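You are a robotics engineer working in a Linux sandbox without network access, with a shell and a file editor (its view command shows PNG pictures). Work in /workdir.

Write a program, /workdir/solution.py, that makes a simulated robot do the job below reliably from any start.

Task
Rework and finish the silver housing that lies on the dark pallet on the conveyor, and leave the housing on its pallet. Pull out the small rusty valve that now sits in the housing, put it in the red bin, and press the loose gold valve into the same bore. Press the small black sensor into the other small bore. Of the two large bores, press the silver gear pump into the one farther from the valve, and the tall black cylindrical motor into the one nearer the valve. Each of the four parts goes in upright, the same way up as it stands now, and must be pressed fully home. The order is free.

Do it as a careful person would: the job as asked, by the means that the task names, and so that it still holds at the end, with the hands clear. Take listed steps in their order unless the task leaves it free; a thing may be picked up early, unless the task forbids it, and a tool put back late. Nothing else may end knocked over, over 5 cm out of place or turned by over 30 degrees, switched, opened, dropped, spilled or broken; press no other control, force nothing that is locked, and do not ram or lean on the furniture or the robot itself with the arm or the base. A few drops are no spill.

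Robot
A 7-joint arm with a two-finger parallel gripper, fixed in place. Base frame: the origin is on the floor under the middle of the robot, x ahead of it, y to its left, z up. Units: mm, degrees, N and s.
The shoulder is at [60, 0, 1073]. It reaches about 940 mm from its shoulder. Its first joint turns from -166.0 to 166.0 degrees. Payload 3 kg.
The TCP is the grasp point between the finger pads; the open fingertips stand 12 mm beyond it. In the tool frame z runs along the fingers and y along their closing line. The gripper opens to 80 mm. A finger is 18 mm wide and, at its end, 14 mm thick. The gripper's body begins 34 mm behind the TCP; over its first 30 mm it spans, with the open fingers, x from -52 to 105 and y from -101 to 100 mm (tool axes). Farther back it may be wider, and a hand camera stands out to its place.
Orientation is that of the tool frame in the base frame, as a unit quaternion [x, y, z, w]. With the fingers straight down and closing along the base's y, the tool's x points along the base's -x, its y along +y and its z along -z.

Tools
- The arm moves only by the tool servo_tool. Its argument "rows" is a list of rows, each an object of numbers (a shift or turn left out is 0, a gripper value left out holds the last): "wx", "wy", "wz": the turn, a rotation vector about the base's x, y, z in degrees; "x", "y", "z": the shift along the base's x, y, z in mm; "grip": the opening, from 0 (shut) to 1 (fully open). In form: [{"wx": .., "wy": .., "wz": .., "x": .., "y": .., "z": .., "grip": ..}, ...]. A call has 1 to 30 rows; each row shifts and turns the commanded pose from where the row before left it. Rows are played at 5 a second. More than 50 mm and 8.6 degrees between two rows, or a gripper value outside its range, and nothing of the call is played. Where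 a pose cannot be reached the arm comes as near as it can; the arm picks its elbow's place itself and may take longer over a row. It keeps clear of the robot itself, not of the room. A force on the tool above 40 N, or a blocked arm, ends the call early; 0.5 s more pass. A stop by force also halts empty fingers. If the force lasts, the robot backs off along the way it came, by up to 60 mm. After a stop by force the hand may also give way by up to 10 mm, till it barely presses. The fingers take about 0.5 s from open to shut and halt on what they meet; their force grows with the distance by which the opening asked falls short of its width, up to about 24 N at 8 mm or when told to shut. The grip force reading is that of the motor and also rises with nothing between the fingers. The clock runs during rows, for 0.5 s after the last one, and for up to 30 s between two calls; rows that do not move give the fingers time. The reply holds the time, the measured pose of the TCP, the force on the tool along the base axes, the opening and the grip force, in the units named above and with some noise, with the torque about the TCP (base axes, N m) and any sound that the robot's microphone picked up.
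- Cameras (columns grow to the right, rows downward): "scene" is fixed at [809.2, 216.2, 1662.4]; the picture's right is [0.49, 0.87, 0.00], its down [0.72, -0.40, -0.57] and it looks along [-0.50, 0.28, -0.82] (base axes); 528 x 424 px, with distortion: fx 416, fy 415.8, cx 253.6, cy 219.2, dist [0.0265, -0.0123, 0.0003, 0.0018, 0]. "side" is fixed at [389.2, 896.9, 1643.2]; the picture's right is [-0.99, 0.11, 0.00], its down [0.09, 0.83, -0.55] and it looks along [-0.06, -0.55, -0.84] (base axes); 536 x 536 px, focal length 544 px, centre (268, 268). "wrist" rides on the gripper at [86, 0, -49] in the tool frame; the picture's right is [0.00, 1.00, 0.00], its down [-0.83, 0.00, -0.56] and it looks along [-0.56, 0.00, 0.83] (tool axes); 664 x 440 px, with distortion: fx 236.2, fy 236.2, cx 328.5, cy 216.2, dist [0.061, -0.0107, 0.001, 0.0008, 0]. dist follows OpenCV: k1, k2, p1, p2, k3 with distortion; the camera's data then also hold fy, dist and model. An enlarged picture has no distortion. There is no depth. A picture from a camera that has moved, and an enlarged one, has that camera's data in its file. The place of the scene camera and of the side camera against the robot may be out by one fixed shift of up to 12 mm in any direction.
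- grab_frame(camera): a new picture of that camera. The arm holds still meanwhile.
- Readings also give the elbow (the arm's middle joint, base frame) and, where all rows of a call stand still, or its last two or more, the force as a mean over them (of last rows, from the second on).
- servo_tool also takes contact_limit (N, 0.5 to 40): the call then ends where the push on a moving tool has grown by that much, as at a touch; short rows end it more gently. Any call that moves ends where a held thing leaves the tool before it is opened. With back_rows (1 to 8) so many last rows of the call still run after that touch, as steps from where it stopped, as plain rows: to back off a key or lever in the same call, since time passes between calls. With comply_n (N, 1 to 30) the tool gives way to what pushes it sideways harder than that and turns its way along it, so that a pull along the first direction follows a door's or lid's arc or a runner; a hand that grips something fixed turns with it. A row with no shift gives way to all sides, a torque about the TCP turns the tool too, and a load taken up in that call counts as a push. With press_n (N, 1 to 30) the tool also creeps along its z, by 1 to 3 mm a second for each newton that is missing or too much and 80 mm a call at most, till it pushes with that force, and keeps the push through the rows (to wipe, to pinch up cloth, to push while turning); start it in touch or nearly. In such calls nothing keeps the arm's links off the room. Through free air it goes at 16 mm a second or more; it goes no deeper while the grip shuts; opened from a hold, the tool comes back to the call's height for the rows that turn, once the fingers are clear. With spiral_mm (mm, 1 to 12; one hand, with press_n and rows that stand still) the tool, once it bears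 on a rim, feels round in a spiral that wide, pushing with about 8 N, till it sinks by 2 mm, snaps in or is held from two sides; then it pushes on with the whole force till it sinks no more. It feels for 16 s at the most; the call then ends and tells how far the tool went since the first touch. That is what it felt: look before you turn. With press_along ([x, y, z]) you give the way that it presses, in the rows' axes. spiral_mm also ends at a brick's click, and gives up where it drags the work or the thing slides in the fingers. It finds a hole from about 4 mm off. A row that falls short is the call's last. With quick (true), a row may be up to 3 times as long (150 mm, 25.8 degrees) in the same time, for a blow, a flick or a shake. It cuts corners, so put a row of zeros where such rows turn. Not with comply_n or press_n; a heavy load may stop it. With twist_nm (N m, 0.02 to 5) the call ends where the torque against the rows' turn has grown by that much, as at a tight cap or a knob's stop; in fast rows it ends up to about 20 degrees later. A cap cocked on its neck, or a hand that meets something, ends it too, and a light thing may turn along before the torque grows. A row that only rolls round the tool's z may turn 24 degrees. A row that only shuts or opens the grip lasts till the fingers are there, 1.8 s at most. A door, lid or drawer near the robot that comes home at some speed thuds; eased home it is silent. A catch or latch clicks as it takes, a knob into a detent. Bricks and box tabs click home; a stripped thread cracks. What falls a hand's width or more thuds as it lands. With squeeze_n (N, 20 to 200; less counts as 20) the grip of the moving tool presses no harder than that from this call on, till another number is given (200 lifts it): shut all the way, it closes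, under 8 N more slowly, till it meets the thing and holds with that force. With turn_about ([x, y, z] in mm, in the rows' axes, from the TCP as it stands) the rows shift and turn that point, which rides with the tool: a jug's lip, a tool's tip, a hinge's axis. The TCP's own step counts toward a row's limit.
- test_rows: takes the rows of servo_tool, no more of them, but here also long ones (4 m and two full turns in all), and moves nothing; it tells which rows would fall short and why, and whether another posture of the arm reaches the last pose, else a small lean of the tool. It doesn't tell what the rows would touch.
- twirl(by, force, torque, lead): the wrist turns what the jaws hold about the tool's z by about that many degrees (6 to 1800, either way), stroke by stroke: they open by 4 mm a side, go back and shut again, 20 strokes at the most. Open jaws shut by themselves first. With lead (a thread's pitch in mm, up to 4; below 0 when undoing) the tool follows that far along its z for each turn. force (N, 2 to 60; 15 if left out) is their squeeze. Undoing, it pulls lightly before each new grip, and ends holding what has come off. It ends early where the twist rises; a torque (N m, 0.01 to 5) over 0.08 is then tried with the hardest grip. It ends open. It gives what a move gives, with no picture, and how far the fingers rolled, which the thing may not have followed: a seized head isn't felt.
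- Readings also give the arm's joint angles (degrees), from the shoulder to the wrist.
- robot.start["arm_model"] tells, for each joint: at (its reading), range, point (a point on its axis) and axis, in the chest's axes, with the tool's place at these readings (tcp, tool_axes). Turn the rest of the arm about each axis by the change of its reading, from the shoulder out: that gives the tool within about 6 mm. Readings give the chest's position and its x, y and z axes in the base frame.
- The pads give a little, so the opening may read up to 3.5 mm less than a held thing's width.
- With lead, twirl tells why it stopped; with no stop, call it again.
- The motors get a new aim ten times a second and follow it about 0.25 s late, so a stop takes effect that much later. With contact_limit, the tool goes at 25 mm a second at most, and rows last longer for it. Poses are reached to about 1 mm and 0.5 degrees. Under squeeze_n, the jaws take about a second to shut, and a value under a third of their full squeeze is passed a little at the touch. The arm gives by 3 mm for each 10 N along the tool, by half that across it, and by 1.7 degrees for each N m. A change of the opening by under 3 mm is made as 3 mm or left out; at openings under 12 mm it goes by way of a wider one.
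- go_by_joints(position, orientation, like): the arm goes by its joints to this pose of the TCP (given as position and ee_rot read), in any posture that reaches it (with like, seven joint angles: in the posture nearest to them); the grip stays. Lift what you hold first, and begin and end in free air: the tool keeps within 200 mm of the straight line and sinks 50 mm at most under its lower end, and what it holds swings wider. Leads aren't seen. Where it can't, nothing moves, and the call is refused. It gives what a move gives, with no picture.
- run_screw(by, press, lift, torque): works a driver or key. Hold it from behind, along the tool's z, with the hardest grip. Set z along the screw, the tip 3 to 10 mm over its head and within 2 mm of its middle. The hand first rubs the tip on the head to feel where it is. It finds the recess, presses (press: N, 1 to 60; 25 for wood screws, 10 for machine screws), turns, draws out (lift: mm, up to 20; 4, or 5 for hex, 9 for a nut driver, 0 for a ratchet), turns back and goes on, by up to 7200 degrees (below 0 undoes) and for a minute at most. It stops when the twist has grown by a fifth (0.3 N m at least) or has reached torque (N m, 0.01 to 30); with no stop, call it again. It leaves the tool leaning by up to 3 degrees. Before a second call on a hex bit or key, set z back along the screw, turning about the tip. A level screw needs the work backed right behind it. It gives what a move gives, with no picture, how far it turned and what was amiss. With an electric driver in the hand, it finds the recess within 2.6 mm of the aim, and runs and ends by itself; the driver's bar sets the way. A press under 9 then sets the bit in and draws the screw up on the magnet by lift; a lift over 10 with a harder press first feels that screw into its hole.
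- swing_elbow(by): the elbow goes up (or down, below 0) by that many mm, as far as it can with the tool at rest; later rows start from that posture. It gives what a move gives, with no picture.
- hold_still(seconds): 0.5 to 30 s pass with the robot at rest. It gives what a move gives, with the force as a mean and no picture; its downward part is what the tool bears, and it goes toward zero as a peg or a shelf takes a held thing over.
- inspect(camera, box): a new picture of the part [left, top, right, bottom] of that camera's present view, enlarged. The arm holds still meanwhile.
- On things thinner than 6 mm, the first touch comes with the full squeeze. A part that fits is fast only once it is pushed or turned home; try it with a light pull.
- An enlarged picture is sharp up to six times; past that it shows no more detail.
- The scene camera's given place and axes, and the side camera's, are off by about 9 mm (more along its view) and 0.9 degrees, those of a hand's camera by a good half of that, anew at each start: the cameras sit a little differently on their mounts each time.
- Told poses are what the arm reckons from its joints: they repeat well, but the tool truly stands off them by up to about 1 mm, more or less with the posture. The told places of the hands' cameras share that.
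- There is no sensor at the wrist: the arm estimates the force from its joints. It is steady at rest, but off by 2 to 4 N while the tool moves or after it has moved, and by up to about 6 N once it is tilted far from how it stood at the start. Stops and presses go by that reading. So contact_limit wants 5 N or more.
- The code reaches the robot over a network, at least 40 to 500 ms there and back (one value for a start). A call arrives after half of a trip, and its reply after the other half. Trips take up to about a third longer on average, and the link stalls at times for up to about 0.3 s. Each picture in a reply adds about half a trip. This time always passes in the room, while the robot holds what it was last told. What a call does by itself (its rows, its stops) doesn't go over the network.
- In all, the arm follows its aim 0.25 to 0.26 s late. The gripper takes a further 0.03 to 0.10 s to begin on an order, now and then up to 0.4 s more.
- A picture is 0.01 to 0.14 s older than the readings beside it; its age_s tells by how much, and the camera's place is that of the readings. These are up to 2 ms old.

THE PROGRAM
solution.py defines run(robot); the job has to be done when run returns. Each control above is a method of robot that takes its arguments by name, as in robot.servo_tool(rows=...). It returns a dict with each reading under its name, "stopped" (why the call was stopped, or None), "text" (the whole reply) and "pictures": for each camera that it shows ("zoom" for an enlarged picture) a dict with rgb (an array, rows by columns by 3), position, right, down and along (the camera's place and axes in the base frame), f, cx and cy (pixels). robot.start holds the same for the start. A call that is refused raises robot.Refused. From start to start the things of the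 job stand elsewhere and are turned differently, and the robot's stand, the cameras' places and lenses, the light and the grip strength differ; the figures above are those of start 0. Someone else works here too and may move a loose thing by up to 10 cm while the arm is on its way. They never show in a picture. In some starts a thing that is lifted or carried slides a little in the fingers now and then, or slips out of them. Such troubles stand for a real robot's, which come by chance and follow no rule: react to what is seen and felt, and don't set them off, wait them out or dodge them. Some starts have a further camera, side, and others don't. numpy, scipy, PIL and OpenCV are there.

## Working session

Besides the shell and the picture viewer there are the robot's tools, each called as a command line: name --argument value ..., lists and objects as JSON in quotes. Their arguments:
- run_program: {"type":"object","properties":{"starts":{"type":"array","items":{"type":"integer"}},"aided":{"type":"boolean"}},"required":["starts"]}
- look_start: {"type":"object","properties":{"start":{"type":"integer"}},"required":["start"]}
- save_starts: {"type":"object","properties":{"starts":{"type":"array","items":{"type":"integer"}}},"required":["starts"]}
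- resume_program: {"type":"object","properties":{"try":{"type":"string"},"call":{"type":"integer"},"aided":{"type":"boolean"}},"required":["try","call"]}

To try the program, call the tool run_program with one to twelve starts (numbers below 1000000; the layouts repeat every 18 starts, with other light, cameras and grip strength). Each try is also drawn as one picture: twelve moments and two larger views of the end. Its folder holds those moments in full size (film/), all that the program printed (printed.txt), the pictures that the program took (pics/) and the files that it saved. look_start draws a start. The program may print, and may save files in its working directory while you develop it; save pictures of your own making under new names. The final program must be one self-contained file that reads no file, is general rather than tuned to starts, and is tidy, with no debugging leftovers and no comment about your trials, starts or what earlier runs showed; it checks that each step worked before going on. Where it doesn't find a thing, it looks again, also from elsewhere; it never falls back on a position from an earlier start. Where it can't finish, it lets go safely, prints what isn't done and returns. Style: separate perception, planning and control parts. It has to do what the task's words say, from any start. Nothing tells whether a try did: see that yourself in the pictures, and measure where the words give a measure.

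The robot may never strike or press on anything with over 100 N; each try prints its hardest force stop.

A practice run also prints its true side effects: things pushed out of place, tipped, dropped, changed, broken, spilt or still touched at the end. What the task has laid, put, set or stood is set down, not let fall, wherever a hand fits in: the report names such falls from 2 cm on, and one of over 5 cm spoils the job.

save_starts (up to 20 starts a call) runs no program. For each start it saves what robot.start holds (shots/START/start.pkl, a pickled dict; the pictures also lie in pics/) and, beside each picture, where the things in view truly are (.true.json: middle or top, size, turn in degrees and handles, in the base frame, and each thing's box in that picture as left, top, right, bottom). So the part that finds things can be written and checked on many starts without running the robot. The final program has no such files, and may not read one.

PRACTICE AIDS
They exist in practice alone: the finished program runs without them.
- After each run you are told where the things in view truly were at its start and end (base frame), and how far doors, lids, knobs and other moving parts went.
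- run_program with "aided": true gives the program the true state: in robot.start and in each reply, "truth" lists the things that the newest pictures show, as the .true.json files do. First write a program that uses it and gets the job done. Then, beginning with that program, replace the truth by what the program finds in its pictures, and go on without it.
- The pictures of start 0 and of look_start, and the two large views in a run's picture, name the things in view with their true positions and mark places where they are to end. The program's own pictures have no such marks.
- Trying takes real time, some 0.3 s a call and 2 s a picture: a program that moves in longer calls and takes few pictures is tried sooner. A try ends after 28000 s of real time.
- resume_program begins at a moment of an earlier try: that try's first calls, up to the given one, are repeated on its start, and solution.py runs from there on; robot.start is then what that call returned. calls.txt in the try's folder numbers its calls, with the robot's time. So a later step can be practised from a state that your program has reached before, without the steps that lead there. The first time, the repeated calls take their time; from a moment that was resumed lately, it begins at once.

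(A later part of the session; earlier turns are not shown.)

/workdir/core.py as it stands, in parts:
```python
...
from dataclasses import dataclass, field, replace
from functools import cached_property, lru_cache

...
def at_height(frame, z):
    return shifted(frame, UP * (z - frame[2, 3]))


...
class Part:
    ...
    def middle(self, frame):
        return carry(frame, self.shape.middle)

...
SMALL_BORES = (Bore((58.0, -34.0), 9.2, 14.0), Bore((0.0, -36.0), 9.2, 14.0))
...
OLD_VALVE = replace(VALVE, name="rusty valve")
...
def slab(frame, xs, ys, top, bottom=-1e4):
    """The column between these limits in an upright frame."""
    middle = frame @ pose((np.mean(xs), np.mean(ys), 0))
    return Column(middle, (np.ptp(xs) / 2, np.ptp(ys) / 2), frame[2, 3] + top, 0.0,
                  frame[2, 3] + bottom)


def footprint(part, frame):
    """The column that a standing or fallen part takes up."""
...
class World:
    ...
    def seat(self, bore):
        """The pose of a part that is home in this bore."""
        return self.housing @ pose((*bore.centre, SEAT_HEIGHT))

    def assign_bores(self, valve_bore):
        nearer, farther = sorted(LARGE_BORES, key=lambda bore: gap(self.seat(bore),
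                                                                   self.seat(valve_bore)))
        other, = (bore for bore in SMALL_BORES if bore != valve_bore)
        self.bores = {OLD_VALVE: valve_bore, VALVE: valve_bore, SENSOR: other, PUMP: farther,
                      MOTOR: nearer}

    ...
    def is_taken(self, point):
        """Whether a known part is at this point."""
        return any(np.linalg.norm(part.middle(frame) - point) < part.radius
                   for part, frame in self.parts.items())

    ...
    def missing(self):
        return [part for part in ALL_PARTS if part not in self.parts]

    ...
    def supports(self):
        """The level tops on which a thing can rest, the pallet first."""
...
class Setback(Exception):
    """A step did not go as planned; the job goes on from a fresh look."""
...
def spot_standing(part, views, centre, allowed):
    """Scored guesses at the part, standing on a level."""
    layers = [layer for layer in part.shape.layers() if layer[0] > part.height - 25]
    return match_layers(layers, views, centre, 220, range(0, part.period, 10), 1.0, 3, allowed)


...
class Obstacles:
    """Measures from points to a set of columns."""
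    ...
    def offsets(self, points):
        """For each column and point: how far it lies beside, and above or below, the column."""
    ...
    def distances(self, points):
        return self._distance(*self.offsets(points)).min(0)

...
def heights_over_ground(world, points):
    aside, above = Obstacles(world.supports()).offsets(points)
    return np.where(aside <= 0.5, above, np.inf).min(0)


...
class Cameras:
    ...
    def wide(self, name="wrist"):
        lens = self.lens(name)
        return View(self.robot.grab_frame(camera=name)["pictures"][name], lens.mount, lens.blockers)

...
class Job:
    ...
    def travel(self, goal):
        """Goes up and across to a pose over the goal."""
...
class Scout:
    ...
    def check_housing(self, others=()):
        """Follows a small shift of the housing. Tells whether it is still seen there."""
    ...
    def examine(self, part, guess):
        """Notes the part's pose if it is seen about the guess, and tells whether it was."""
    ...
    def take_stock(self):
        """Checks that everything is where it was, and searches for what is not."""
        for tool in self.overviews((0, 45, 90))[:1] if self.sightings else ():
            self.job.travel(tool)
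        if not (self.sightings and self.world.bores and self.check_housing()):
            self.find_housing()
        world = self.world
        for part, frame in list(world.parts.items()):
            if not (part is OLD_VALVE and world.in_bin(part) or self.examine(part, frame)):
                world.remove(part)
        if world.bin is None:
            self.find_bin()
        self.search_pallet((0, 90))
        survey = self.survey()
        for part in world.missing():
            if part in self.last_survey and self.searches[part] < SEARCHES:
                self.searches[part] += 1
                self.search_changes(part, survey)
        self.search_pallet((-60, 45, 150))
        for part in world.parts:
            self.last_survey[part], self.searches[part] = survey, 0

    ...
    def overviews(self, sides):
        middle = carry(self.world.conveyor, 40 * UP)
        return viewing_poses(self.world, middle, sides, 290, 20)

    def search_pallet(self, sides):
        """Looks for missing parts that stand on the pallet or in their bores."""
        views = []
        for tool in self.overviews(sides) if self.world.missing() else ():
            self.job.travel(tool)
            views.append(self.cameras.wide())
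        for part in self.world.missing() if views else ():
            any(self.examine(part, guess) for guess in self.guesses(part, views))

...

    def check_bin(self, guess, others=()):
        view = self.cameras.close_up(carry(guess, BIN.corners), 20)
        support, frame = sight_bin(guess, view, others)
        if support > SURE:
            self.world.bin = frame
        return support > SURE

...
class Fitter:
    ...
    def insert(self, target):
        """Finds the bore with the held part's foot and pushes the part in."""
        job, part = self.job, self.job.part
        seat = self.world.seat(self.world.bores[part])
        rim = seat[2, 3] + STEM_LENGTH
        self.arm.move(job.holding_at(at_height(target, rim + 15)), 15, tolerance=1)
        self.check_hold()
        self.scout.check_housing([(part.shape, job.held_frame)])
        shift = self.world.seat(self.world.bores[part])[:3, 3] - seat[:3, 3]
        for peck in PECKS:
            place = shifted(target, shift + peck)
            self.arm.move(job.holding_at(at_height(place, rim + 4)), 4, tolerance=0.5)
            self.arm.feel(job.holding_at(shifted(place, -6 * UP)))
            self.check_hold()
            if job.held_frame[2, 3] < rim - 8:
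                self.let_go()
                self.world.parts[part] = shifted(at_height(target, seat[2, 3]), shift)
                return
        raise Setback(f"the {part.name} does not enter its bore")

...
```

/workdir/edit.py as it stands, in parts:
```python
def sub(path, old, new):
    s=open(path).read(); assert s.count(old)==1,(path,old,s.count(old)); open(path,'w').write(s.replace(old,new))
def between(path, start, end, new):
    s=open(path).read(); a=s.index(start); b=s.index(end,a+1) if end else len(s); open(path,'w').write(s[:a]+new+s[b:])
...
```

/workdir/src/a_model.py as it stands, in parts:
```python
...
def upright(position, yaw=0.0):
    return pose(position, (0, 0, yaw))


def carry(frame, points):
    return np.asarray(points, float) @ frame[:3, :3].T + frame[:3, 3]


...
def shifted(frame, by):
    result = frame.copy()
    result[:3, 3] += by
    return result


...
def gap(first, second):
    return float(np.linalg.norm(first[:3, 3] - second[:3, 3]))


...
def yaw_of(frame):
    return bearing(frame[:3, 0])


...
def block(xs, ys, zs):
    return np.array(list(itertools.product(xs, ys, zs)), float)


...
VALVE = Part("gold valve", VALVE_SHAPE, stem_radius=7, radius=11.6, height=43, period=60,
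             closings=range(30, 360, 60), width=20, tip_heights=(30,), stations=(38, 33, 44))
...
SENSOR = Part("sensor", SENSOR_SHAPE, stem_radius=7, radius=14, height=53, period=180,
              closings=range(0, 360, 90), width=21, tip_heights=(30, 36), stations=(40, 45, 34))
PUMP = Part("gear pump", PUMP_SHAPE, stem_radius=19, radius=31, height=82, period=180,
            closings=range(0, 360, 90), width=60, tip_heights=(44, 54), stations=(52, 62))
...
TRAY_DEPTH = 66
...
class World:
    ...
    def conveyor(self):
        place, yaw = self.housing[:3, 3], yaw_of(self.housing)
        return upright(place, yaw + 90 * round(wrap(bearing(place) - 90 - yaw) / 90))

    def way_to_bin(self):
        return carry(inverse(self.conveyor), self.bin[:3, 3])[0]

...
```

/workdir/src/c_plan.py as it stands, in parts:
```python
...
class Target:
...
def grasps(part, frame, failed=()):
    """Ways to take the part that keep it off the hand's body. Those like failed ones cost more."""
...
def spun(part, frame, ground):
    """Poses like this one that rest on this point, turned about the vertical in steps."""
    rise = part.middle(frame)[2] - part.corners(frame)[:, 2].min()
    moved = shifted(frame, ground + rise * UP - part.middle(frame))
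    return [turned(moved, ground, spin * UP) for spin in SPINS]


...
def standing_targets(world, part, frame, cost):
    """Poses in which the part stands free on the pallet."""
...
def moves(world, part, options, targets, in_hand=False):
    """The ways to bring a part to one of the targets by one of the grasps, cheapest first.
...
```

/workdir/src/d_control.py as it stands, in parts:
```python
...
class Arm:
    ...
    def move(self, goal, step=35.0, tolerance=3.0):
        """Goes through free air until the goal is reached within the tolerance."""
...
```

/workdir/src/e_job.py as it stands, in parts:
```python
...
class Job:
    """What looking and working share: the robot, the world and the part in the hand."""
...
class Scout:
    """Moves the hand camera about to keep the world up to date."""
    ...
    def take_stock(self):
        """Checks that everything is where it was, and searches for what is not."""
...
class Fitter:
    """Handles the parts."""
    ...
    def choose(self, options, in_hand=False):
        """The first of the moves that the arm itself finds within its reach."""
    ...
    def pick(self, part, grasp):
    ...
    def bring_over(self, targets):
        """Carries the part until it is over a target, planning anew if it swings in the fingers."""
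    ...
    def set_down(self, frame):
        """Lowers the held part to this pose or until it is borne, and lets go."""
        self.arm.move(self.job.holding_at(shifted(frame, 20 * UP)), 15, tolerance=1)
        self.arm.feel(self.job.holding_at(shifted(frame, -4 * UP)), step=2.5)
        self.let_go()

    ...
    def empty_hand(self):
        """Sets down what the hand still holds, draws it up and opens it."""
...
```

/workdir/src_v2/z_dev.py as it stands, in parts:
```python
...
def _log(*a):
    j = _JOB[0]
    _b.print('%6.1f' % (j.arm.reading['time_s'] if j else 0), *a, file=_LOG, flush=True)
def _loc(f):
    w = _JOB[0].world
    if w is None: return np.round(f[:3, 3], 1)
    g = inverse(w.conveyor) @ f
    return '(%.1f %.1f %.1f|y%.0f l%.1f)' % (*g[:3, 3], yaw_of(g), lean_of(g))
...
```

```bash
cd /workdir; cat src/c_plan.py
```

```text
# ======================================================================================
# Planning: from poses to grasps, routes and the order of work
# ======================================================================================

SHOULDER_AHEAD = 60.0
SHOULDER_HEIGHT = 1073.0
WRIST_BEHIND = 207.0       # the wrist's bend lies this far behind the TCP ...
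WRIST_ASIDE = 88.0         # ... and this far off the tool's axis
WRIST_REACH = 708.0
TWIST_RANGE = (75.0, 375.0)        # of the tool's azimuth, from the bearing of the arm
ROOMY = 8.0                # a clearance that leaves nothing to wish for
TIGHT = 2.5                # a clearance that is accepted only for want of a better
TRAVEL_CLEARANCE = 20.0
TILTS = (0, -10, 10, -20, 20, -30, 30, -40, 40)
STEEP_TILTS = (0, -7, 7, -20, 20, -35, 35, 45, 55)
ROLLS = (0, -10, 10, -20, 20)
MOST_TILT = 62.0
# How far the fingertips pass the axis of a fallen part, and the cost of that.
BITES = {12.0: 0.0, 7.5: 0.5, 5.0: 2.0, 2.5: 5.0, -1.0: 14.0}
SPINS = range(0, 360, 15)


def tool_pose(position, azimuth, tilt=0.0, roll=0.0):
    """The tool pointing down with its x along `azimuth`; `tilt` swings it towards its x."""
    result = pose(position)
    turn = Rotation.from_euler("ZXY", (azimuth, roll, -tilt), degrees=True)
    result[:3, :3] = turn.as_matrix() * (1, -1, -1)
    return result


def arm_bearing(position):
    return bearing(position - (SHOULDER_AHEAD, 0, 0))


def tool_state(tool):
    """Position, azimuth, tilt and roll. The azimuth's cut lies where the wrist cannot turn."""
    azimuth, roll, tilt = Rotation.from_matrix(tool[:3, :3] * (1, -1, -1)).as_euler("ZXY", True)
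    return np.r_[tool[:3, 3], wrap(azimuth, arm_bearing(tool[:3, 3]) + 45), -tilt, roll]


def posture_key(tool):
    """Alike for poses that ask about the same of the arm."""
    return tuple(np.round(tool_state(tool) / (80, 80, 80, 25, 12, 12)))


def alike(tool, other):
    return gap(tool, other) < 12 and np.linalg.norm(turn_between(tool, other)) < 12


def blend(start, end, step, turn_step, eased=False):
    """Poses that lead from one to the other by steps of at most that size."""
    first, last = tool_state(start), tool_state(end)
    steps = max(gap(start, end) / step, np.abs(last - first)[3:].sum() / turn_step, 1)
    count = int(np.ceil(steps * (np.pi / 2 if eased and steps > 1 else 1)))
    shares = np.arange(1, count + 1) / count
    shares = (1 - np.cos(np.pi * shares)) / 2 if eased else shares
    return [tool_pose(state[:3], *state[3:]) for state in first + np.outer(shares, last - first)]


def in_reach(tool):
    axis = tool[:3, 2]
    wrist = tool[:3, 3] - WRIST_BEHIND * axis - (SHOULDER_AHEAD, 0, SHOULDER_HEIGHT)
    along = wrist @ axis
    stretch = np.hypot(along, np.linalg.norm(wrist - along * axis) - WRIST_ASIDE)
    twist = wrap(bearing(tool[:3, 1]) + 90 - arm_bearing(tool[:3, 3]), 45)
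    return stretch < WRIST_REACH and TWIST_RANGE[0] < twist < TWIST_RANGE[1]


def tip_depth(tool):
    """How far the fingertips reach below the TCP."""
    return FINGERTIP * -tool[2, 2] + FINGER_HALF_WIDTH * abs(tool[2, 0])


@lru_cache(None)
def hand_points(opening):
    """Points all over the fingers, and over the rest of the hand."""
    body = np.vstack([surface_points(HAND_BODY, 7), surface_points(WRIST, 15)])
    return surface_points(fingers(opening), 4), body


class Obstacles:
    """Measures from points to a set of columns."""

    def __init__(self, columns):
        rows = [(*column.frame[:2, 3], *column.frame[:2, 0], *column.half, column.rounding,
                 column.top, column.bottom) for column in columns]
        self.table = np.array(rows, np.float32).T[..., None]

    def offsets(self, points):
        """For each column and point: how far it lies beside, and above or below, the column."""
        x, y, cos, sin, half_x, half_y, rounding, top, bottom = self.table
        points = points.astype(np.float32)
        east, north = points[:, 0] - x, points[:, 1] - y
        along = np.abs(cos * east + sin * north) - half_x
        across = np.abs(cos * north - sin * east) - half_y
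        return (self._distance(along, across) - rounding,
                np.maximum(points[:, 2] - top, bottom - points[:, 2]))

    @staticmethod
    def _distance(first, second):
        outside = np.sqrt(np.maximum(first, 0) ** 2 + np.maximum(second, 0) ** 2)
        return outside + np.minimum(np.maximum(first, second), 0)

    def distances(self, points):
        return self._distance(*self.offsets(points)).min(0)

    def lift(self, points, clearance):
        """How far the points have to rise to pass with this clearance."""
        aside, above = self.offsets(points)
        return float(np.where(aside < clearance, clearance - above, 0).max(initial=0))


class Stances:
    """Rates poses of the hand about a part: the lower the cost, the better."""

    def __init__(self, world, part):
        self.obstacles = Obstacles(world.obstacles(but=part) + world.machinery())
        self.conveyor = world.conveyor
        self._costs = {}

    def cost(self, tool, opening):
        key = (np.round(tool[:3] * (100, 100, 100, 2)) + 0).tobytes(), opening
        if key not in self._costs:
            self._costs[key] = self._rate(tool, opening)
        return self._costs[key]

    def _rate(self, tool, opening):
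        finger_points, body_points = hand_points(opening)
        for points in (finger_points[::-8], body_points[::-8], finger_points):
            if self.obstacles.distances(carry(tool, points)).min() < 1:
                return np.inf
        if not (in_reach(tool) and in_reach(shifted(tool, 70 * UP))):
            return np.inf
        points = carry(tool, np.vstack([finger_points, body_points]))
        heights = points[:len(finger_points), 2]       # the fingers may end near the ground
        heights[:] = np.maximum(heights, heights.min() + ROOMY)
        clearance = self.obstacles.distances(points).min()
        if clearance < 1:
            return np.inf
        camera_aside = abs(wrap(bearing(tool[:3, 1]) + 180 - yaw_of(self.conveyor)))
        return max(ROOMY - clearance, 0) + 4 * max(TIGHT - clearance, 0) + 0.003 * camera_aside


@dataclass(frozen=True)
class Grasp:
    tool: np.ndarray
    held: np.ndarray       # the part's pose in the tool's frame, once the fingers are shut
    width: float
    opening: float
    cost: float = 0.0

    def loosened(self, part):
        """The opening at which the part is let go."""
        return max(part.opening, min(self.width + 12, FULL_OPENING))


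@dataclass(frozen=True)
class Target:
    frame: np.ndarray
    cost: float
    final: bool = False    # whether this is where the job wants the part


@dataclass(frozen=True)
class Move:
    grasp: Grasp
    target: Target
    cost: float

    @property
    def release(self):
        return self.target.frame @ inverse(self.grasp.held)


def standing_grasps(part, frame):
    """Ways to take a standing part by its head."""
    for closing, tilt, (rank, tips) in itertools.product(part.closings, TILTS,
                                                         enumerate(part.tip_heights)):
        tool = tool_pose(frame[:3, 3], yaw_of(frame) + closing + 90, tilt)
        tool = shifted(tool, UP * (tips + tip_depth(tool)))
        yield Grasp(tool, inverse(tool) @ frame, part.width, part.opening, 0.06 * abs(tilt) + rank)


def fallen_holds(part, frame, closing):
    """Where fingers that close along this direction can take a fallen part, which they square up.

    Gives the point on its axis, its pose and width in the fingers, and a cost.
    """
    axis = frame[:3, 2]
    skew = np.degrees(np.arcsin(np.clip(axis @ closing, -1, 1)))
    if abs(skew) > 77:
        yield part.middle(frame), frame, part.height, 3.0
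    elif abs(skew) < 47:
        hinge = np.cross(closing, axis) / np.cos(np.radians(skew))
        holds = [(station, part.width, 0.5 * rank) for rank, station in enumerate(part.stations)]
        holds += [(14, 2 * part.stem_radius, 4.0), (5, 2 * part.stem_radius, 6.0)]
        for station, width, cost in holds:
            point = carry(frame, station * UP)
            yield point, turned(frame, point, skew * hinge), width, cost + 0.15 * abs(skew)


def fallen_grasps(part, frame):
    """Ways to take a part that lies, leans or is upside down."""
    skin = carry(frame, part.skin)
    for spin, roll in itertools.product(SPINS, ROLLS):
        azimuth = bearing(frame[:3, 2]) + spin
        untilted = tool_pose((0, 0, 0), azimuth, 0, roll)[:3, :3]
        holds = list(fallen_holds(part, frame, untilted[:, 1]))
        for tilt in STEEP_TILTS:
            axes = tool_pose((0, 0, 0), azimuth, tilt, roll)
            tips = tip_depth(tool_pose((0, 0, 0), azimuth, tilt))
            for (point, squared, width, cost), bite in itertools.product(holds, BITES):
                ahead, aside, below = ((skin - point) @ untilted).T
                passed = (np.abs(ahead) < 11 + 0.25 * abs(tilt)) & (below < bite + 3)
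                span = 2 * np.abs(aside[passed]).max() + 0.035 * abs(roll) * max(bite, 0)
                if span < FULL_OPENING - 8:
                    tool = shifted(axes, point + (bite - tips) * untilted[:, 2])
                    yield Grasp(tool, inverse(tool) @ squared, width,
                                min(3 * round(span / 3 + 3), FULL_OPENING),
                                cost + BITES[bite] + 0.03 * abs(tilt) + 0.15 * abs(roll))


def grasps(part, frame, failed=()):
    """Ways to take the part that keep it off the hand's body. Those like failed ones cost more."""
    for grasp in (standing_grasps if stands(frame) else fallen_grasps)(part, frame):
        palm_room = PALM + part.corners(grasp.held)[:, 2].min()
        if palm_room > 2:
            failures = sum(alike(grasp.tool, tool) for tool in failed)
            yield replace(grasp, cost=grasp.cost + max(5 - palm_room, 0) + 10 * failures)


def spun(part, frame, ground):
    """Poses like this one that rest on this point, turned about the vertical in steps."""
    rise = part.middle(frame)[2] - part.corners(frame)[:, 2].min()
    moved = shifted(frame, ground + rise * UP - part.middle(frame))
    return [turned(moved, ground, spin * UP) for spin in SPINS]


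def room_for(part, frame, columns):
    """Whether the part can come down to this pose between these columns."""
    points = carry(frame, part.skin)
    points[:, 2] = np.maximum(points[:, 2], points[:, 2].min() + 4)
    return not columns or Obstacles(columns).distances(points).min() > 1


def seat_targets(world, part, frame):
    """Poses in the part's bore, and a little short of home in case the hand cannot get down."""
    seat = upright(world.seat(world.bores[part])[:3, 3], yaw_of(frame))
    fallen = [footprint(other, place) for other, place in world.parts.items()
              if other is not part and not stands(place)]
    if not room_for(part, seat, fallen) or part is VALVE and world.in_bore(OLD_VALVE):
        return []
    return [Target(place, 0.6 * short, True) for short in (0, 6, 12)
            for place in spun(part, seat, seat[:3, 3] + short * UP)]


def bin_targets(world, part, frame):
    """Poses on the bin's floor, and a little over it in case the hand cannot get down."""
    return [Target(place, 0.5 * spot[2] + 0.01 * np.linalg.norm(spot[:2]), True)
            for spot in block((-50, -35, -20, 0, 25), (-15, 0, 15), (0, 6, 14, 28))
            for place in spun(part, frame, carry(world.bin, spot + BIN_FLOOR * UP))]


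def job_targets(world, part, frame):
    return (bin_targets if part is OLD_VALVE else seat_targets)(world, part, frame)


def standing_targets(world, part, frame, cost):
    """Poses in which the part stands free on the pallet."""
    columns = world.obstacles(but=part)
    return [Target(place, cost + 0.002 * gap(place, frame))
            for spot in carry(world.conveyor, block(range(-100, 101, 25), (-105, 105), (0,)))
            if room_for(part, upright(spot), columns)
            for place in spun(part, upright(spot, yaw_of(frame)), spot)]


def lying_targets(world, part, frame, cost):
    """Poses on the pallet from which a fallen part can be taken so as to set it upright."""
    if lean_of(frame) < 135:
        hinge = upright((0, 0, 0), bearing(frame[:3, 2]))[:3, 1]
        flats = [turned(frame, frame[:3, 3], (90 - lean_of(frame)) * hinge)]
    else:
        flats = [pose(turn=(0, 90, 0)) @ pose(turn=roll * UP) for roll in range(0, 360, 90)]
    columns, stances, targets = world.obstacles(but=part), Stances(world, part), []
    spots = carry(world.conveyor, block(range(-90, 91, 45), (-115, -100, 100, 115), (0,)))
    for flat, spot in itertools.product(flats, spots):
        for place in spun(part, flat, spot):
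            tool = tool_pose(carry(place, part.stations[0] * UP), bearing(-place[:3, 2]), 45)
            retake = stances.cost(shifted(tool, 9 * UP), part.opening)
            if retake < np.inf and room_for(part, place, columns):
                targets.append(Target(place, cost + retake + 0.002 * gap(place, frame)))
    return targets


def spare_targets(world, part, frame):
    """Places on the pallet from which the part can be taken again."""
    if stands(frame):
        return standing_targets(world, part, frame, 50)
    extra = 40 if part is OLD_VALVE else 0
    return (standing_targets(world, part, frame, 10 + extra)
            + lying_targets(world, part, frame, 15 + extra))


def all_targets(world, part, frame):
    targets = job_targets(world, part, frame)
    return targets if stands(frame) else targets + spare_targets(world, part, frame)


def moves(world, part, options, targets, in_hand=False):
    """The ways to bring a part to one of the targets by one of the grasps, cheapest first.

    A way waits in the queue under the least that it can cost, and is rated once it comes first.
    """
    def rate_pick(cost, grasp):
        cost += 0 if in_hand else stances.cost(grasp.tool, grasp.opening)
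        if cost < np.inf:
            axes = (frames @ inverse(grasp.held))[:, :3, :3]
            tilts = np.degrees(np.arccos(np.clip(-axes[:, 2, 2], -1, 1)))
            turns = np.arccos(np.clip(((axes * grasp.tool[:3, :3]).sum((1, 2)) - 1) / 2, -1, 1))
            least = cost + costs + 0.5 * turns + 0.1 * np.maximum(tilts - 40, 0)
            usable = np.flatnonzero((tilts < MOST_TILT) & (np.abs(axes[:, 2, 1]) < 0.4))
            offer(Move(grasp, targets[index], least[index])
                  for index in usable[least[usable].argsort()])

    def offer(rest):
        for move in itertools.islice(rest, 1):
            heapq.heappush(queue, (move.cost, next(tickets), rate_release, (move, rest)))

    def rate_release(cost, entry):
        move, rest = entry
        cost += stances.cost(move.release, move.grasp.loosened(part))
        if cost < np.inf:
            cost += 0.003 * abs(tool_state(move.release)[3] - tool_state(move.grasp.tool)[3])
            heapq.heappush(queue, (cost, next(tickets), None, replace(move, cost=cost)))
        offer(rest)

    stances, tickets = Stances(world, part), itertools.count()
    frames = np.array([target.frame for target in targets])
    costs = np.array([target.cost for target in targets])
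    queue = sorted((grasp.cost, next(tickets), rate_pick, grasp) for grasp in options if targets)
    while queue:
        cost, _, rate, entry = heapq.heappop(queue)
        if rate is None:
            yield entry
        else:
            rate(cost, entry)


def next_part(world, waiting):
    """A fallen part, or else the part to begin with so that the hand has room for all of them."""
    @lru_cache(None)
    def cost(part, before):
        parts = {other: world.seat(world.bores[other]) if other in before else frame
                 for other, frame in world.parts.items()
                 if not (other is OLD_VALVE and other in before)}
        later, frame = replace(world, parts=parts), parts[part]
        options = moves(later, part, grasps(part, frame), job_targets(later, part, frame))
        return next((move.cost for move in options), 100)

    for part in waiting:
        if not stands(world.parts[part]) or part is not OLD_VALVE and world.in_bore(part):
            return part
    best_total, best = np.inf, waiting[0]
    for order in itertools.permutations(waiting):
        if OLD_VALVE in order and VALVE in order[:order.index(OLD_VALVE)]:
            continue
        total = 0
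        for position, part in enumerate(order):
            total += max(cost(part, frozenset(order[:position])) - 4, 0)
            if total > best_total - 1:
                break
        else:
            best_total, best = total, order[0]
    return best


class Agenda:
    """Decides, round by round, which part is worked on, and when to give up."""

    TRIES = 10             # for each part
    IDLE_ROUNDS = 4        # in a row that bring up nothing to work on

    def __init__(self):
        self.part = None
        self.tries = Counter()
        self.put_off = set()       # parts that have no room until something else has been moved
        self.idle_rounds = 0
        self.finished = False

    def begin_round(self):
        """Tells whether another round is worth while."""
        self.part = None
        self.idle_rounds += 1
        return not self.finished and self.idle_rounds <= self.IDLE_ROUNDS

    def take_next(self, world):
        self.finished = all(map(world.is_done, ALL_PARTS))
        waiting = [part for part in world.waiting()
                   if part not in self.put_off and self.tries[part] < self.TRIES]
        if world.in_bore(OLD_VALVE) and OLD_VALVE not in waiting and VALVE in waiting:
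            waiting.remove(VALVE)
        if waiting:
            self.part, self.idle_rounds = next_part(world, waiting), 0
            self.tries[self.part] += 1
        return self.part

    def note_success(self):
        self.put_off.clear()

    def note_setback(self, setback):
        if isinstance(setback, NoRoom):
            self.put_off.add(self.part)


def travel_obstacles(world, load):
    """An empty hand keeps above whatever may stand on the pallet; a load passes what is known."""
    if load is not None:
        return Obstacles(world.obstacles())
    tallest = SEAT_HEIGHT + MOTOR.height
    return Obstacles(world.obstacles() + [slab(world.conveyor, (-150, 150), (-150, 150), tallest)])


def route(world, start, goal, load=None):
    """Waypoints up from the start and across to a pose over the goal.

    `load` gives the points of a held part in the tool's frame.
    """
    points = np.vstack(hand_points(FULL_OPENING))[::3]
    points = points if load is None else np.vstack([points, load])
    below, machinery = travel_obstacles(world, load), Obstacles(world.machinery())
    line = world.conveyor
    first, last = tool_state(start), tool_state(goal)
    detour = carry(line, (carry(inverse(line), first[:3])[0], -70, first[2] - line[2, 3]))
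    halfway = carry(line, (carry(inverse(line), last[:3])[0], -40, last[2] - line[2, 3]))
    options = []
    for vias in ([], [tool_pose(halfway, (first[3] + last[3]) / 2)], [tool_pose(detour, first[3])]):
        legs = [start, *vias, goal]
        path = [start] + [tool for one, other in zip(legs, legs[1:])
                          for tool in blend(one, other, 20, 12)]
        lifts = [below.lift(carry(tool, points), TRAVEL_CLEARANCE) for tool in path]
        height = max([tool[2, 3] + lift for tool, lift in zip(path, lifts) if lift > 0], default=0)
        path, legs = ([at_height(tool, max(tool[2, 3], height)) for tool in poses]
                      for poses in (path, legs))
        intrusion = sum(max(0, -machinery.distances(carry(tool, points)).min()) for tool in path)
        if intrusion == 0:
            return legs
        options.append((intrusion, legs))
    return min(options, key=lambda option: option[0])[1]


def viewing_pose(world, target, side, distance, slant, tilt=0.0):
    """The hand camera at this distance from the target, `side` degrees round from the robot's side.

    Gives None where the hand cannot go.
    """
    azimuth = yaw_of(world.conveyor) - 90 + side
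    eye = carry(upright(target, azimuth) @ pose(turn=(0, slant, 0)), distance * UP)
    tool = tool_pose(eye, azimuth, tilt) @ pose(-HAND_CAMERA)
    points = np.vstack(hand_points(FULL_OPENING))
    lift = travel_obstacles(world, None).lift(carry(tool, points), TRAVEL_CLEARANCE)
    tool = shifted(tool, lift * UP)
    free = Obstacles(world.machinery()).distances(carry(tool, points)).min() > TIGHT
    return tool if free and in_reach(tool) else None


def viewing_poses(world, target, sides, distance, slant):
    """A pose for each side from which the target can be looked at."""
    poses = []
    for side in sides:
        choices = (viewing_pose(world, target, side, distance, slant, tilt)
                   for tilt in (0, -20, 15))
        poses += itertools.islice((tool for tool in choices if tool is not None), 1)
    return poses


def ring_of_views(world, target):
    """Poses all round a point, those from the robot's side first."""
    poses = []
    for side in (0, 70, -60, 130, -120, 35, -30):
        poses += (viewing_poses(world, target, [side], 190, 25)
                  or viewing_poses(world, target, [side], 230, 48))
    return poses


def calibration_poses(world):
    """Views of the housing that differ in twist, tilt and distance."""
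    middle = carry(world.housing, RIM_HEIGHT * UP)
    poses = [viewing_pose(world, middle, *view) for view in (
        (0, 280, 22, 0), (0, 240, 45, -25), (0, 220, 10, 15), (-60, 220, 25, 0), (45, 240, 40, -15),
        (90, 210, 25, 0), (150, 210, 20, 0))]
    return [tool for tool in poses if tool is not None]


def survey_poses(world):
    """Views that between them show the pallet and the way to the bin from several sides."""
    to_bin = world.way_to_bin()
    views = ((0, -60, 320, 25), (0, 0, 330, 30), (0, 90, 320, 25), (0.6 * to_bin, 45, 300, 25),
             (to_bin, 0, 300, 25))
    return [tool for along, side, distance, slant in views
            for tool in viewing_poses(world, carry(world.conveyor, (along, 0, 0)), [side], distance,
                                      slant)]


def resting_points(world, part):
    """Where the middle of a fallen part may be."""
    ends = np.sort([0, world.way_to_bin()]) + (-300, 300)
    points = carry(world.conveyor, block(np.arange(*ends, 4), range(-160, 280, 4), (0,)))
    points[:, 2] -= heights_over_ground(world, points)
    return np.vstack([points + height * UP
                      for height in np.arange(part.radius - 4, part.height / 2 + 30, 4)])


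def heights_over_ground(world, points):
    aside, above = Obstacles(world.supports()).offsets(points)
    return np.where(aside <= 0.5, above, np.inf).min(0)


def settled(world, part, frame):
    """The pose made level and set on its support, if it is nearly so."""
    if stands(frame):
        frame = upright(part.middle(frame) - part.shape.middle, yaw_of(frame))
    if abs(lean_of(frame) - 88) < 10:
        lowest = carry(frame, part.stations[0] * UP) - part.width / 2 * UP
    else:
        lowest = min(part.corners(frame), key=lambda corner: corner[2])
    hover = heights_over_ground(world, lowest[None])[0]
    return shifted(frame, -hover * UP) if abs(hover) < 4.5 else frame


def rest_pose(world):
    """A pose well clear of everything, where the arm can change its posture."""
    return tool_pose(carry(world.conveyor, (0, -170, 300)), yaw_of(world.conveyor) + 270)


def lookouts(tool):
    """Poses near the start, drawn in towards the robot, that change what all cameras see."""
    state = tool_state(tool)
    for swing in (0, -30, 30):
        frame = upright((SHOULDER_AHEAD, 0, 0), arm_bearing(state[:3]) + swing)
        yield tool_pose(carry(frame, (370, 0, state[2])), yaw_of(frame) + 180, -15)


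def pressing_pose(world, part, point, like):
    """The pose, turned nearly as `like`, in which the shut fingertips rest on this point."""
    stances, azimuth = Stances(world, part), tool_state(like)[3]
    options = []
    for spin, tilt in itertools.product(SPINS, TILTS):
        tool = tool_pose(point, azimuth + spin, tilt)
        tool = tool @ pose((FINGER_HALF_WIDTH * np.sign(tilt), 0, -FINGERTIP))
        options.append((0.1 * abs(tilt) + 0.01 * abs(wrap(spin)), tool))
    best_cost, best = np.inf, None
    for cost, tool in sorted(options, key=lambda option: option[0]):
        if cost < best_cost and (cost := cost + stances.cost(shifted(tool, 2 * UP), 0)) < best_cost:
            best_cost, best = cost, tool
    return best
```

```bash
cd /workdir; cat runs/02[01]_*/log.txt | grep "  housing" | awk '{print $3}' | sort | uniq -c; grep -B3 "housing False" runs/02[01]_*/log.txt | cut -c1-200 | head -60; cat x_inj.py
```

```text
    222 True


# practice only: opens the fingers during the first carry of each part, to exercise the recovery
_plain_travel = Job.travel
def _travel(self, goal):
    part = self.part
    if part is None or part in self.__dict__.setdefault('_dropped', set()) or part.name not in _DROP:
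        return _plain_travel(self, goal)
    self._dropped.add(part); arm = self.arm
    rng = np.random.default_rng(int(self.cameras.first['scene']['rgb'].sum()) + len(self._dropped))
    legs = route(self.world, arm.pose, goal, part.corners(self.grasp.held))
    arm.move(legs[0], 22)
    rows = rows_along([arm.pose, *blend(arm.pose, legs[-1], 22, 7.5, eased=True)])[:30]
    k = int(rng.integers(len(rows) // 4, max(len(rows) * 3 // 4, len(rows) // 4 + 1))); rows[k]['grip'] = min(1, (part.width + 8) / 80)
    arm._play(rows[:k + 3]); _log('INJECTED', part.name, _tl(arm.pose))
    arm.move(shifted(arm.pose, 40 * UP))
    raise Setback('injected drop of the ' + part.name)
Job.travel = _travel
_DROP = ('rusty valve', 'gold valve', 'sensor', 'gear pump', 'motor')
RECORD = True
```

```bash
cd /workdir; for d in runs/01[0-9]_*; do n=$(grep -c "  housing True" $d/log.txt 2>/dev/null); f=$(grep -c "  housing False" $d/log.txt 2>/dev/null); echo -n "$(basename $d):$n/$f "; done; echo; grep -B2 "housing False" runs/01[0-9]_*/log.txt | cut -c1-200 | head -50; cat edit.py build.sh
```

```text
010_start0:10/0 010_start1:10/0 011_start10:9/0 011_start11:9/0 011_start12:9/0 011_start13:9/0 011_start2:9/0 011_start3:8/0 011_start4:8/0 011_start5:9/0 011_start6:9/0 011_start7:9/0 011_start8:9/0 011_start9:9/0 012_start20:0/0 012_start23:0/0 012_start24:0/0 012_start27:0/0 012_start29:0/0 012_start30:0/0 012_start34:0/0 012_start35:0/0 013_start9:0/0 014_start9:0/0 015_start16:0/0 016_start20:12/0 016_start23:31/1 016_start29:16/0 016_start35:13/1 017_start20:0/0 018_start5:0/0 019_start20:19/0 019_start23:23/0 019_start29:20/0 019_start35:18/0 
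runs/016_start23/log.txt-2038.5   held motor 0.27 (47.3 -109.1 92.4|y-105 l3.0) foot change [-4.9 -0.7  6.6] err [21.4  4.  12.1] tilt 23 #194 cpu0.2
runs/016_start23/log.txt-2043.4   feel True [50.9 -102.7 103.2 az368.2 t-35.6 r-0.3] goal [50.8 -103.0 92.3 az368.2 t-35.5 r0.0] [2.1, -2.3, -6.9] 58.0
runs/016_start23/log.txt:2058.2   housing False [324.3  536.44 876.29] -45.74
--
runs/016_start35/log.txt- 956.8   !! [43.8 -118.6 158.2 az340.4 t24.2 r20.6] ['heard: thud']
runs/016_start35/log.txt- 956.8   grip 0 0.0 [43.8 -118.6 158.2 az340.4 t24.2 r20.6]
runs/016_start35/log.txt: 967.0   housing False [431.33 571.95 876.15] -44.72
def sub(path, old, new):
    s=open(path).read(); assert s.count(old)==1,(path,old,s.count(old)); open(path,'w').write(s.replace(old,new))
def between(path, start, end, new):
    s=open(path).read(); a=s.index(start); b=s.index(end,a+1) if end else len(s); open(path,'w').write(s[:a]+new+s[b:])
A,B,C,D,E=['src/'+n+'.py' for n in('a_model','b_percept','c_plan','d_control','e_job')]
#!/bin/bash
cd /workdir; cat src/a_model.py src/b_percept.py src/c_plan.py src/d_control.py src/e_job.py > core.py
if [ "$1" = final ]; then cp core.py solution.py; else cat core.py src/z_dev.py $2 > solution.py; fi
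python -c "import solution"
```

```bash
cd /workdir; cp -r src src_v3; cat > /tmp/x.py <<'EOF'
from edit import *
sub(E, '''        self.search_pallet((0, 90))
''', '''        self.search_standing((0, 90), world.supports()[:1])
''')
sub(E, '''        self.search_pallet((-60, 45, 150))
''', '''        self.search_standing((-60, 45, 150), world.supports())
''')
between(E, '    def search_pallet(self, sides):', '    def check_bin(', '''    def search_standing(self, sides, supports):
        """Looks for missing parts that stand on these supports or in their bores."""
        views = []
        for tool in self.overviews(sides) if self.world.missing() else ():
            self.job.travel(tool)
            views.append(self.cameras.wide())
        for part in self.world.missing() if views else ():
            any(self.examine(part, guess) for guess in self.guesses(part, views, supports))

    def guesses(self, part, views, supports):
        world = self.world
        if part is OLD_VALVE and not world.bores:
            for bore in SMALL_BORES:
                world.assign_bores(bore)
                yield world.seat(bore)
            world.bores = {}
            return
        found = []
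        for level in {round(support.top) for support in supports}:
            centre = at_height(world.housing, level)[:3, 3]
            found += spot_standing(part, views, centre, partial(standing_room, world, supports))
        for _, guess in heapq.nlargest(3, found, key=lambda entry: entry[0]):
            yield guess
        if part in world.bores and not world.is_taken(part.middle(world.seat(world.bores[part]))):
            yield world.seat(world.bores[part])

''')
sub(C, '''def settled(world, part, frame):''', '''def standing_room(world, supports, points):
    """Which of the points lie on one of these supports, clear of the housing and the parts."""
    taken = Obstacles([footprint(part, frame) for part, frame in world.parts.items()]
                      + [slab(world.housing, (-90, 90), (-60, 60), 1)])
    return ((Obstacles(supports).distances(points) < 1) & (heights_over_ground(world, points) > -2)
            & (taken.offsets(points)[0].min(0) > 5))


def settled(world, part, frame):''')
sub(A, 'from functools import cached_property, lru_cache', 'from functools import cached_property, lru_cache, partial')
sub(E, '''        self.scout.check_housing([(part.shape, job.held_frame)])
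''', '''        if not self.scout.check_housing([(part.shape, job.held_frame)]):
            raise Setback("the housing is no longer where it was")
''')
EOF
PYTHONPATH=. python /tmp/x.py; ./build.sh dev; python lint.py; awk 'length>100' core.py
```

```text
once: ['run']
outline unused {'eye'}
undefined: set()
```

```bash
cd /workdir; cat > x_moved.py <<'EOF'


# practice only: stands a part off the pallet before the job begins, and falsifies beliefs during it
_plain_run = _run
def _seed(robot): return int(robot.start['pictures']['scene']['rgb'].sum())
_STATE = dict(armed=False)
def _scenario(robot):
    rng = np.random.default_rng(_seed(robot)); _STATE['rng'] = rng
    job = Job(robot); scout = Scout(job); fitter = Fitter(job, scout); home = job.arm.pose
    fitter.empty_hand(); scout.take_stock(); world = job.world
    part = (VALVE, SENSOR, VALVE, SENSOR, PUMP)[rng.integers(5)]
    tray = rng.random() < .5 or part is PUMP
    side = -np.sign(world.way_to_bin())
    spots = block((side * 185, side * 200), (-40, 0), (-TRAY_DEPTH,)) if tray else block((-80, -40, 0, 40, 80), (-146,), (0,))
    def targets(world, part, frame):
        return [Target(place, 0) for spot in carry(world.conveyor, spots) for place in spun(part, upright(spot, yaw_of(frame)), spot)]
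    try:
        frame = world.parts[part]
        fitter.pick(part, fitter.choose(moves(world, part, grasps(part, frame), targets(world, part, frame))).grasp)
        fitter.set_down(fitter.bring_over(targets).frame)
        _log('RELOCATED', part.name, _loc(world.parts[part]))
    except Setback as e:
        _log('relocation failed', e)
    fitter.empty_hand(); job.travel(home); job.arm.move(home, tolerance=1)
    _STATE.update(armed=True, done={part})
    _plain_run(robot)
_run = _scenario
_plain_work = Fitter.work_on
def _work(self, part):
    world, rng = self.world, _STATE['rng']
    if _STATE['armed'] and part not in _STATE['done']:
        _STATE['done'].add(part)
        if part is OLD_VALVE:
            way = world.way_to_bin()
            by = 80 * np.sign(way) * (1 if abs(way) < 350 else -1)
            world.bin = shifted(world.bin, by * world.conveyor[:3, 0]); _log('FALSIFIED bin', by)
        else:
            frame = world.parts[part]
            spots = [t.frame for t in standing_targets(world, part, frame, 0) if 20 < gap(t.frame, frame) < 100]
            if spots:
                world.parts[part] = spots[rng.integers(len(spots))]; _log('FALSIFIED', part.name, _loc(frame), _loc(world.parts[part]))
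    return _plain_work(self, part)
Fitter.work_on = _work
EOF
./build.sh dev x_moved.py
```

```text
(no output)
```

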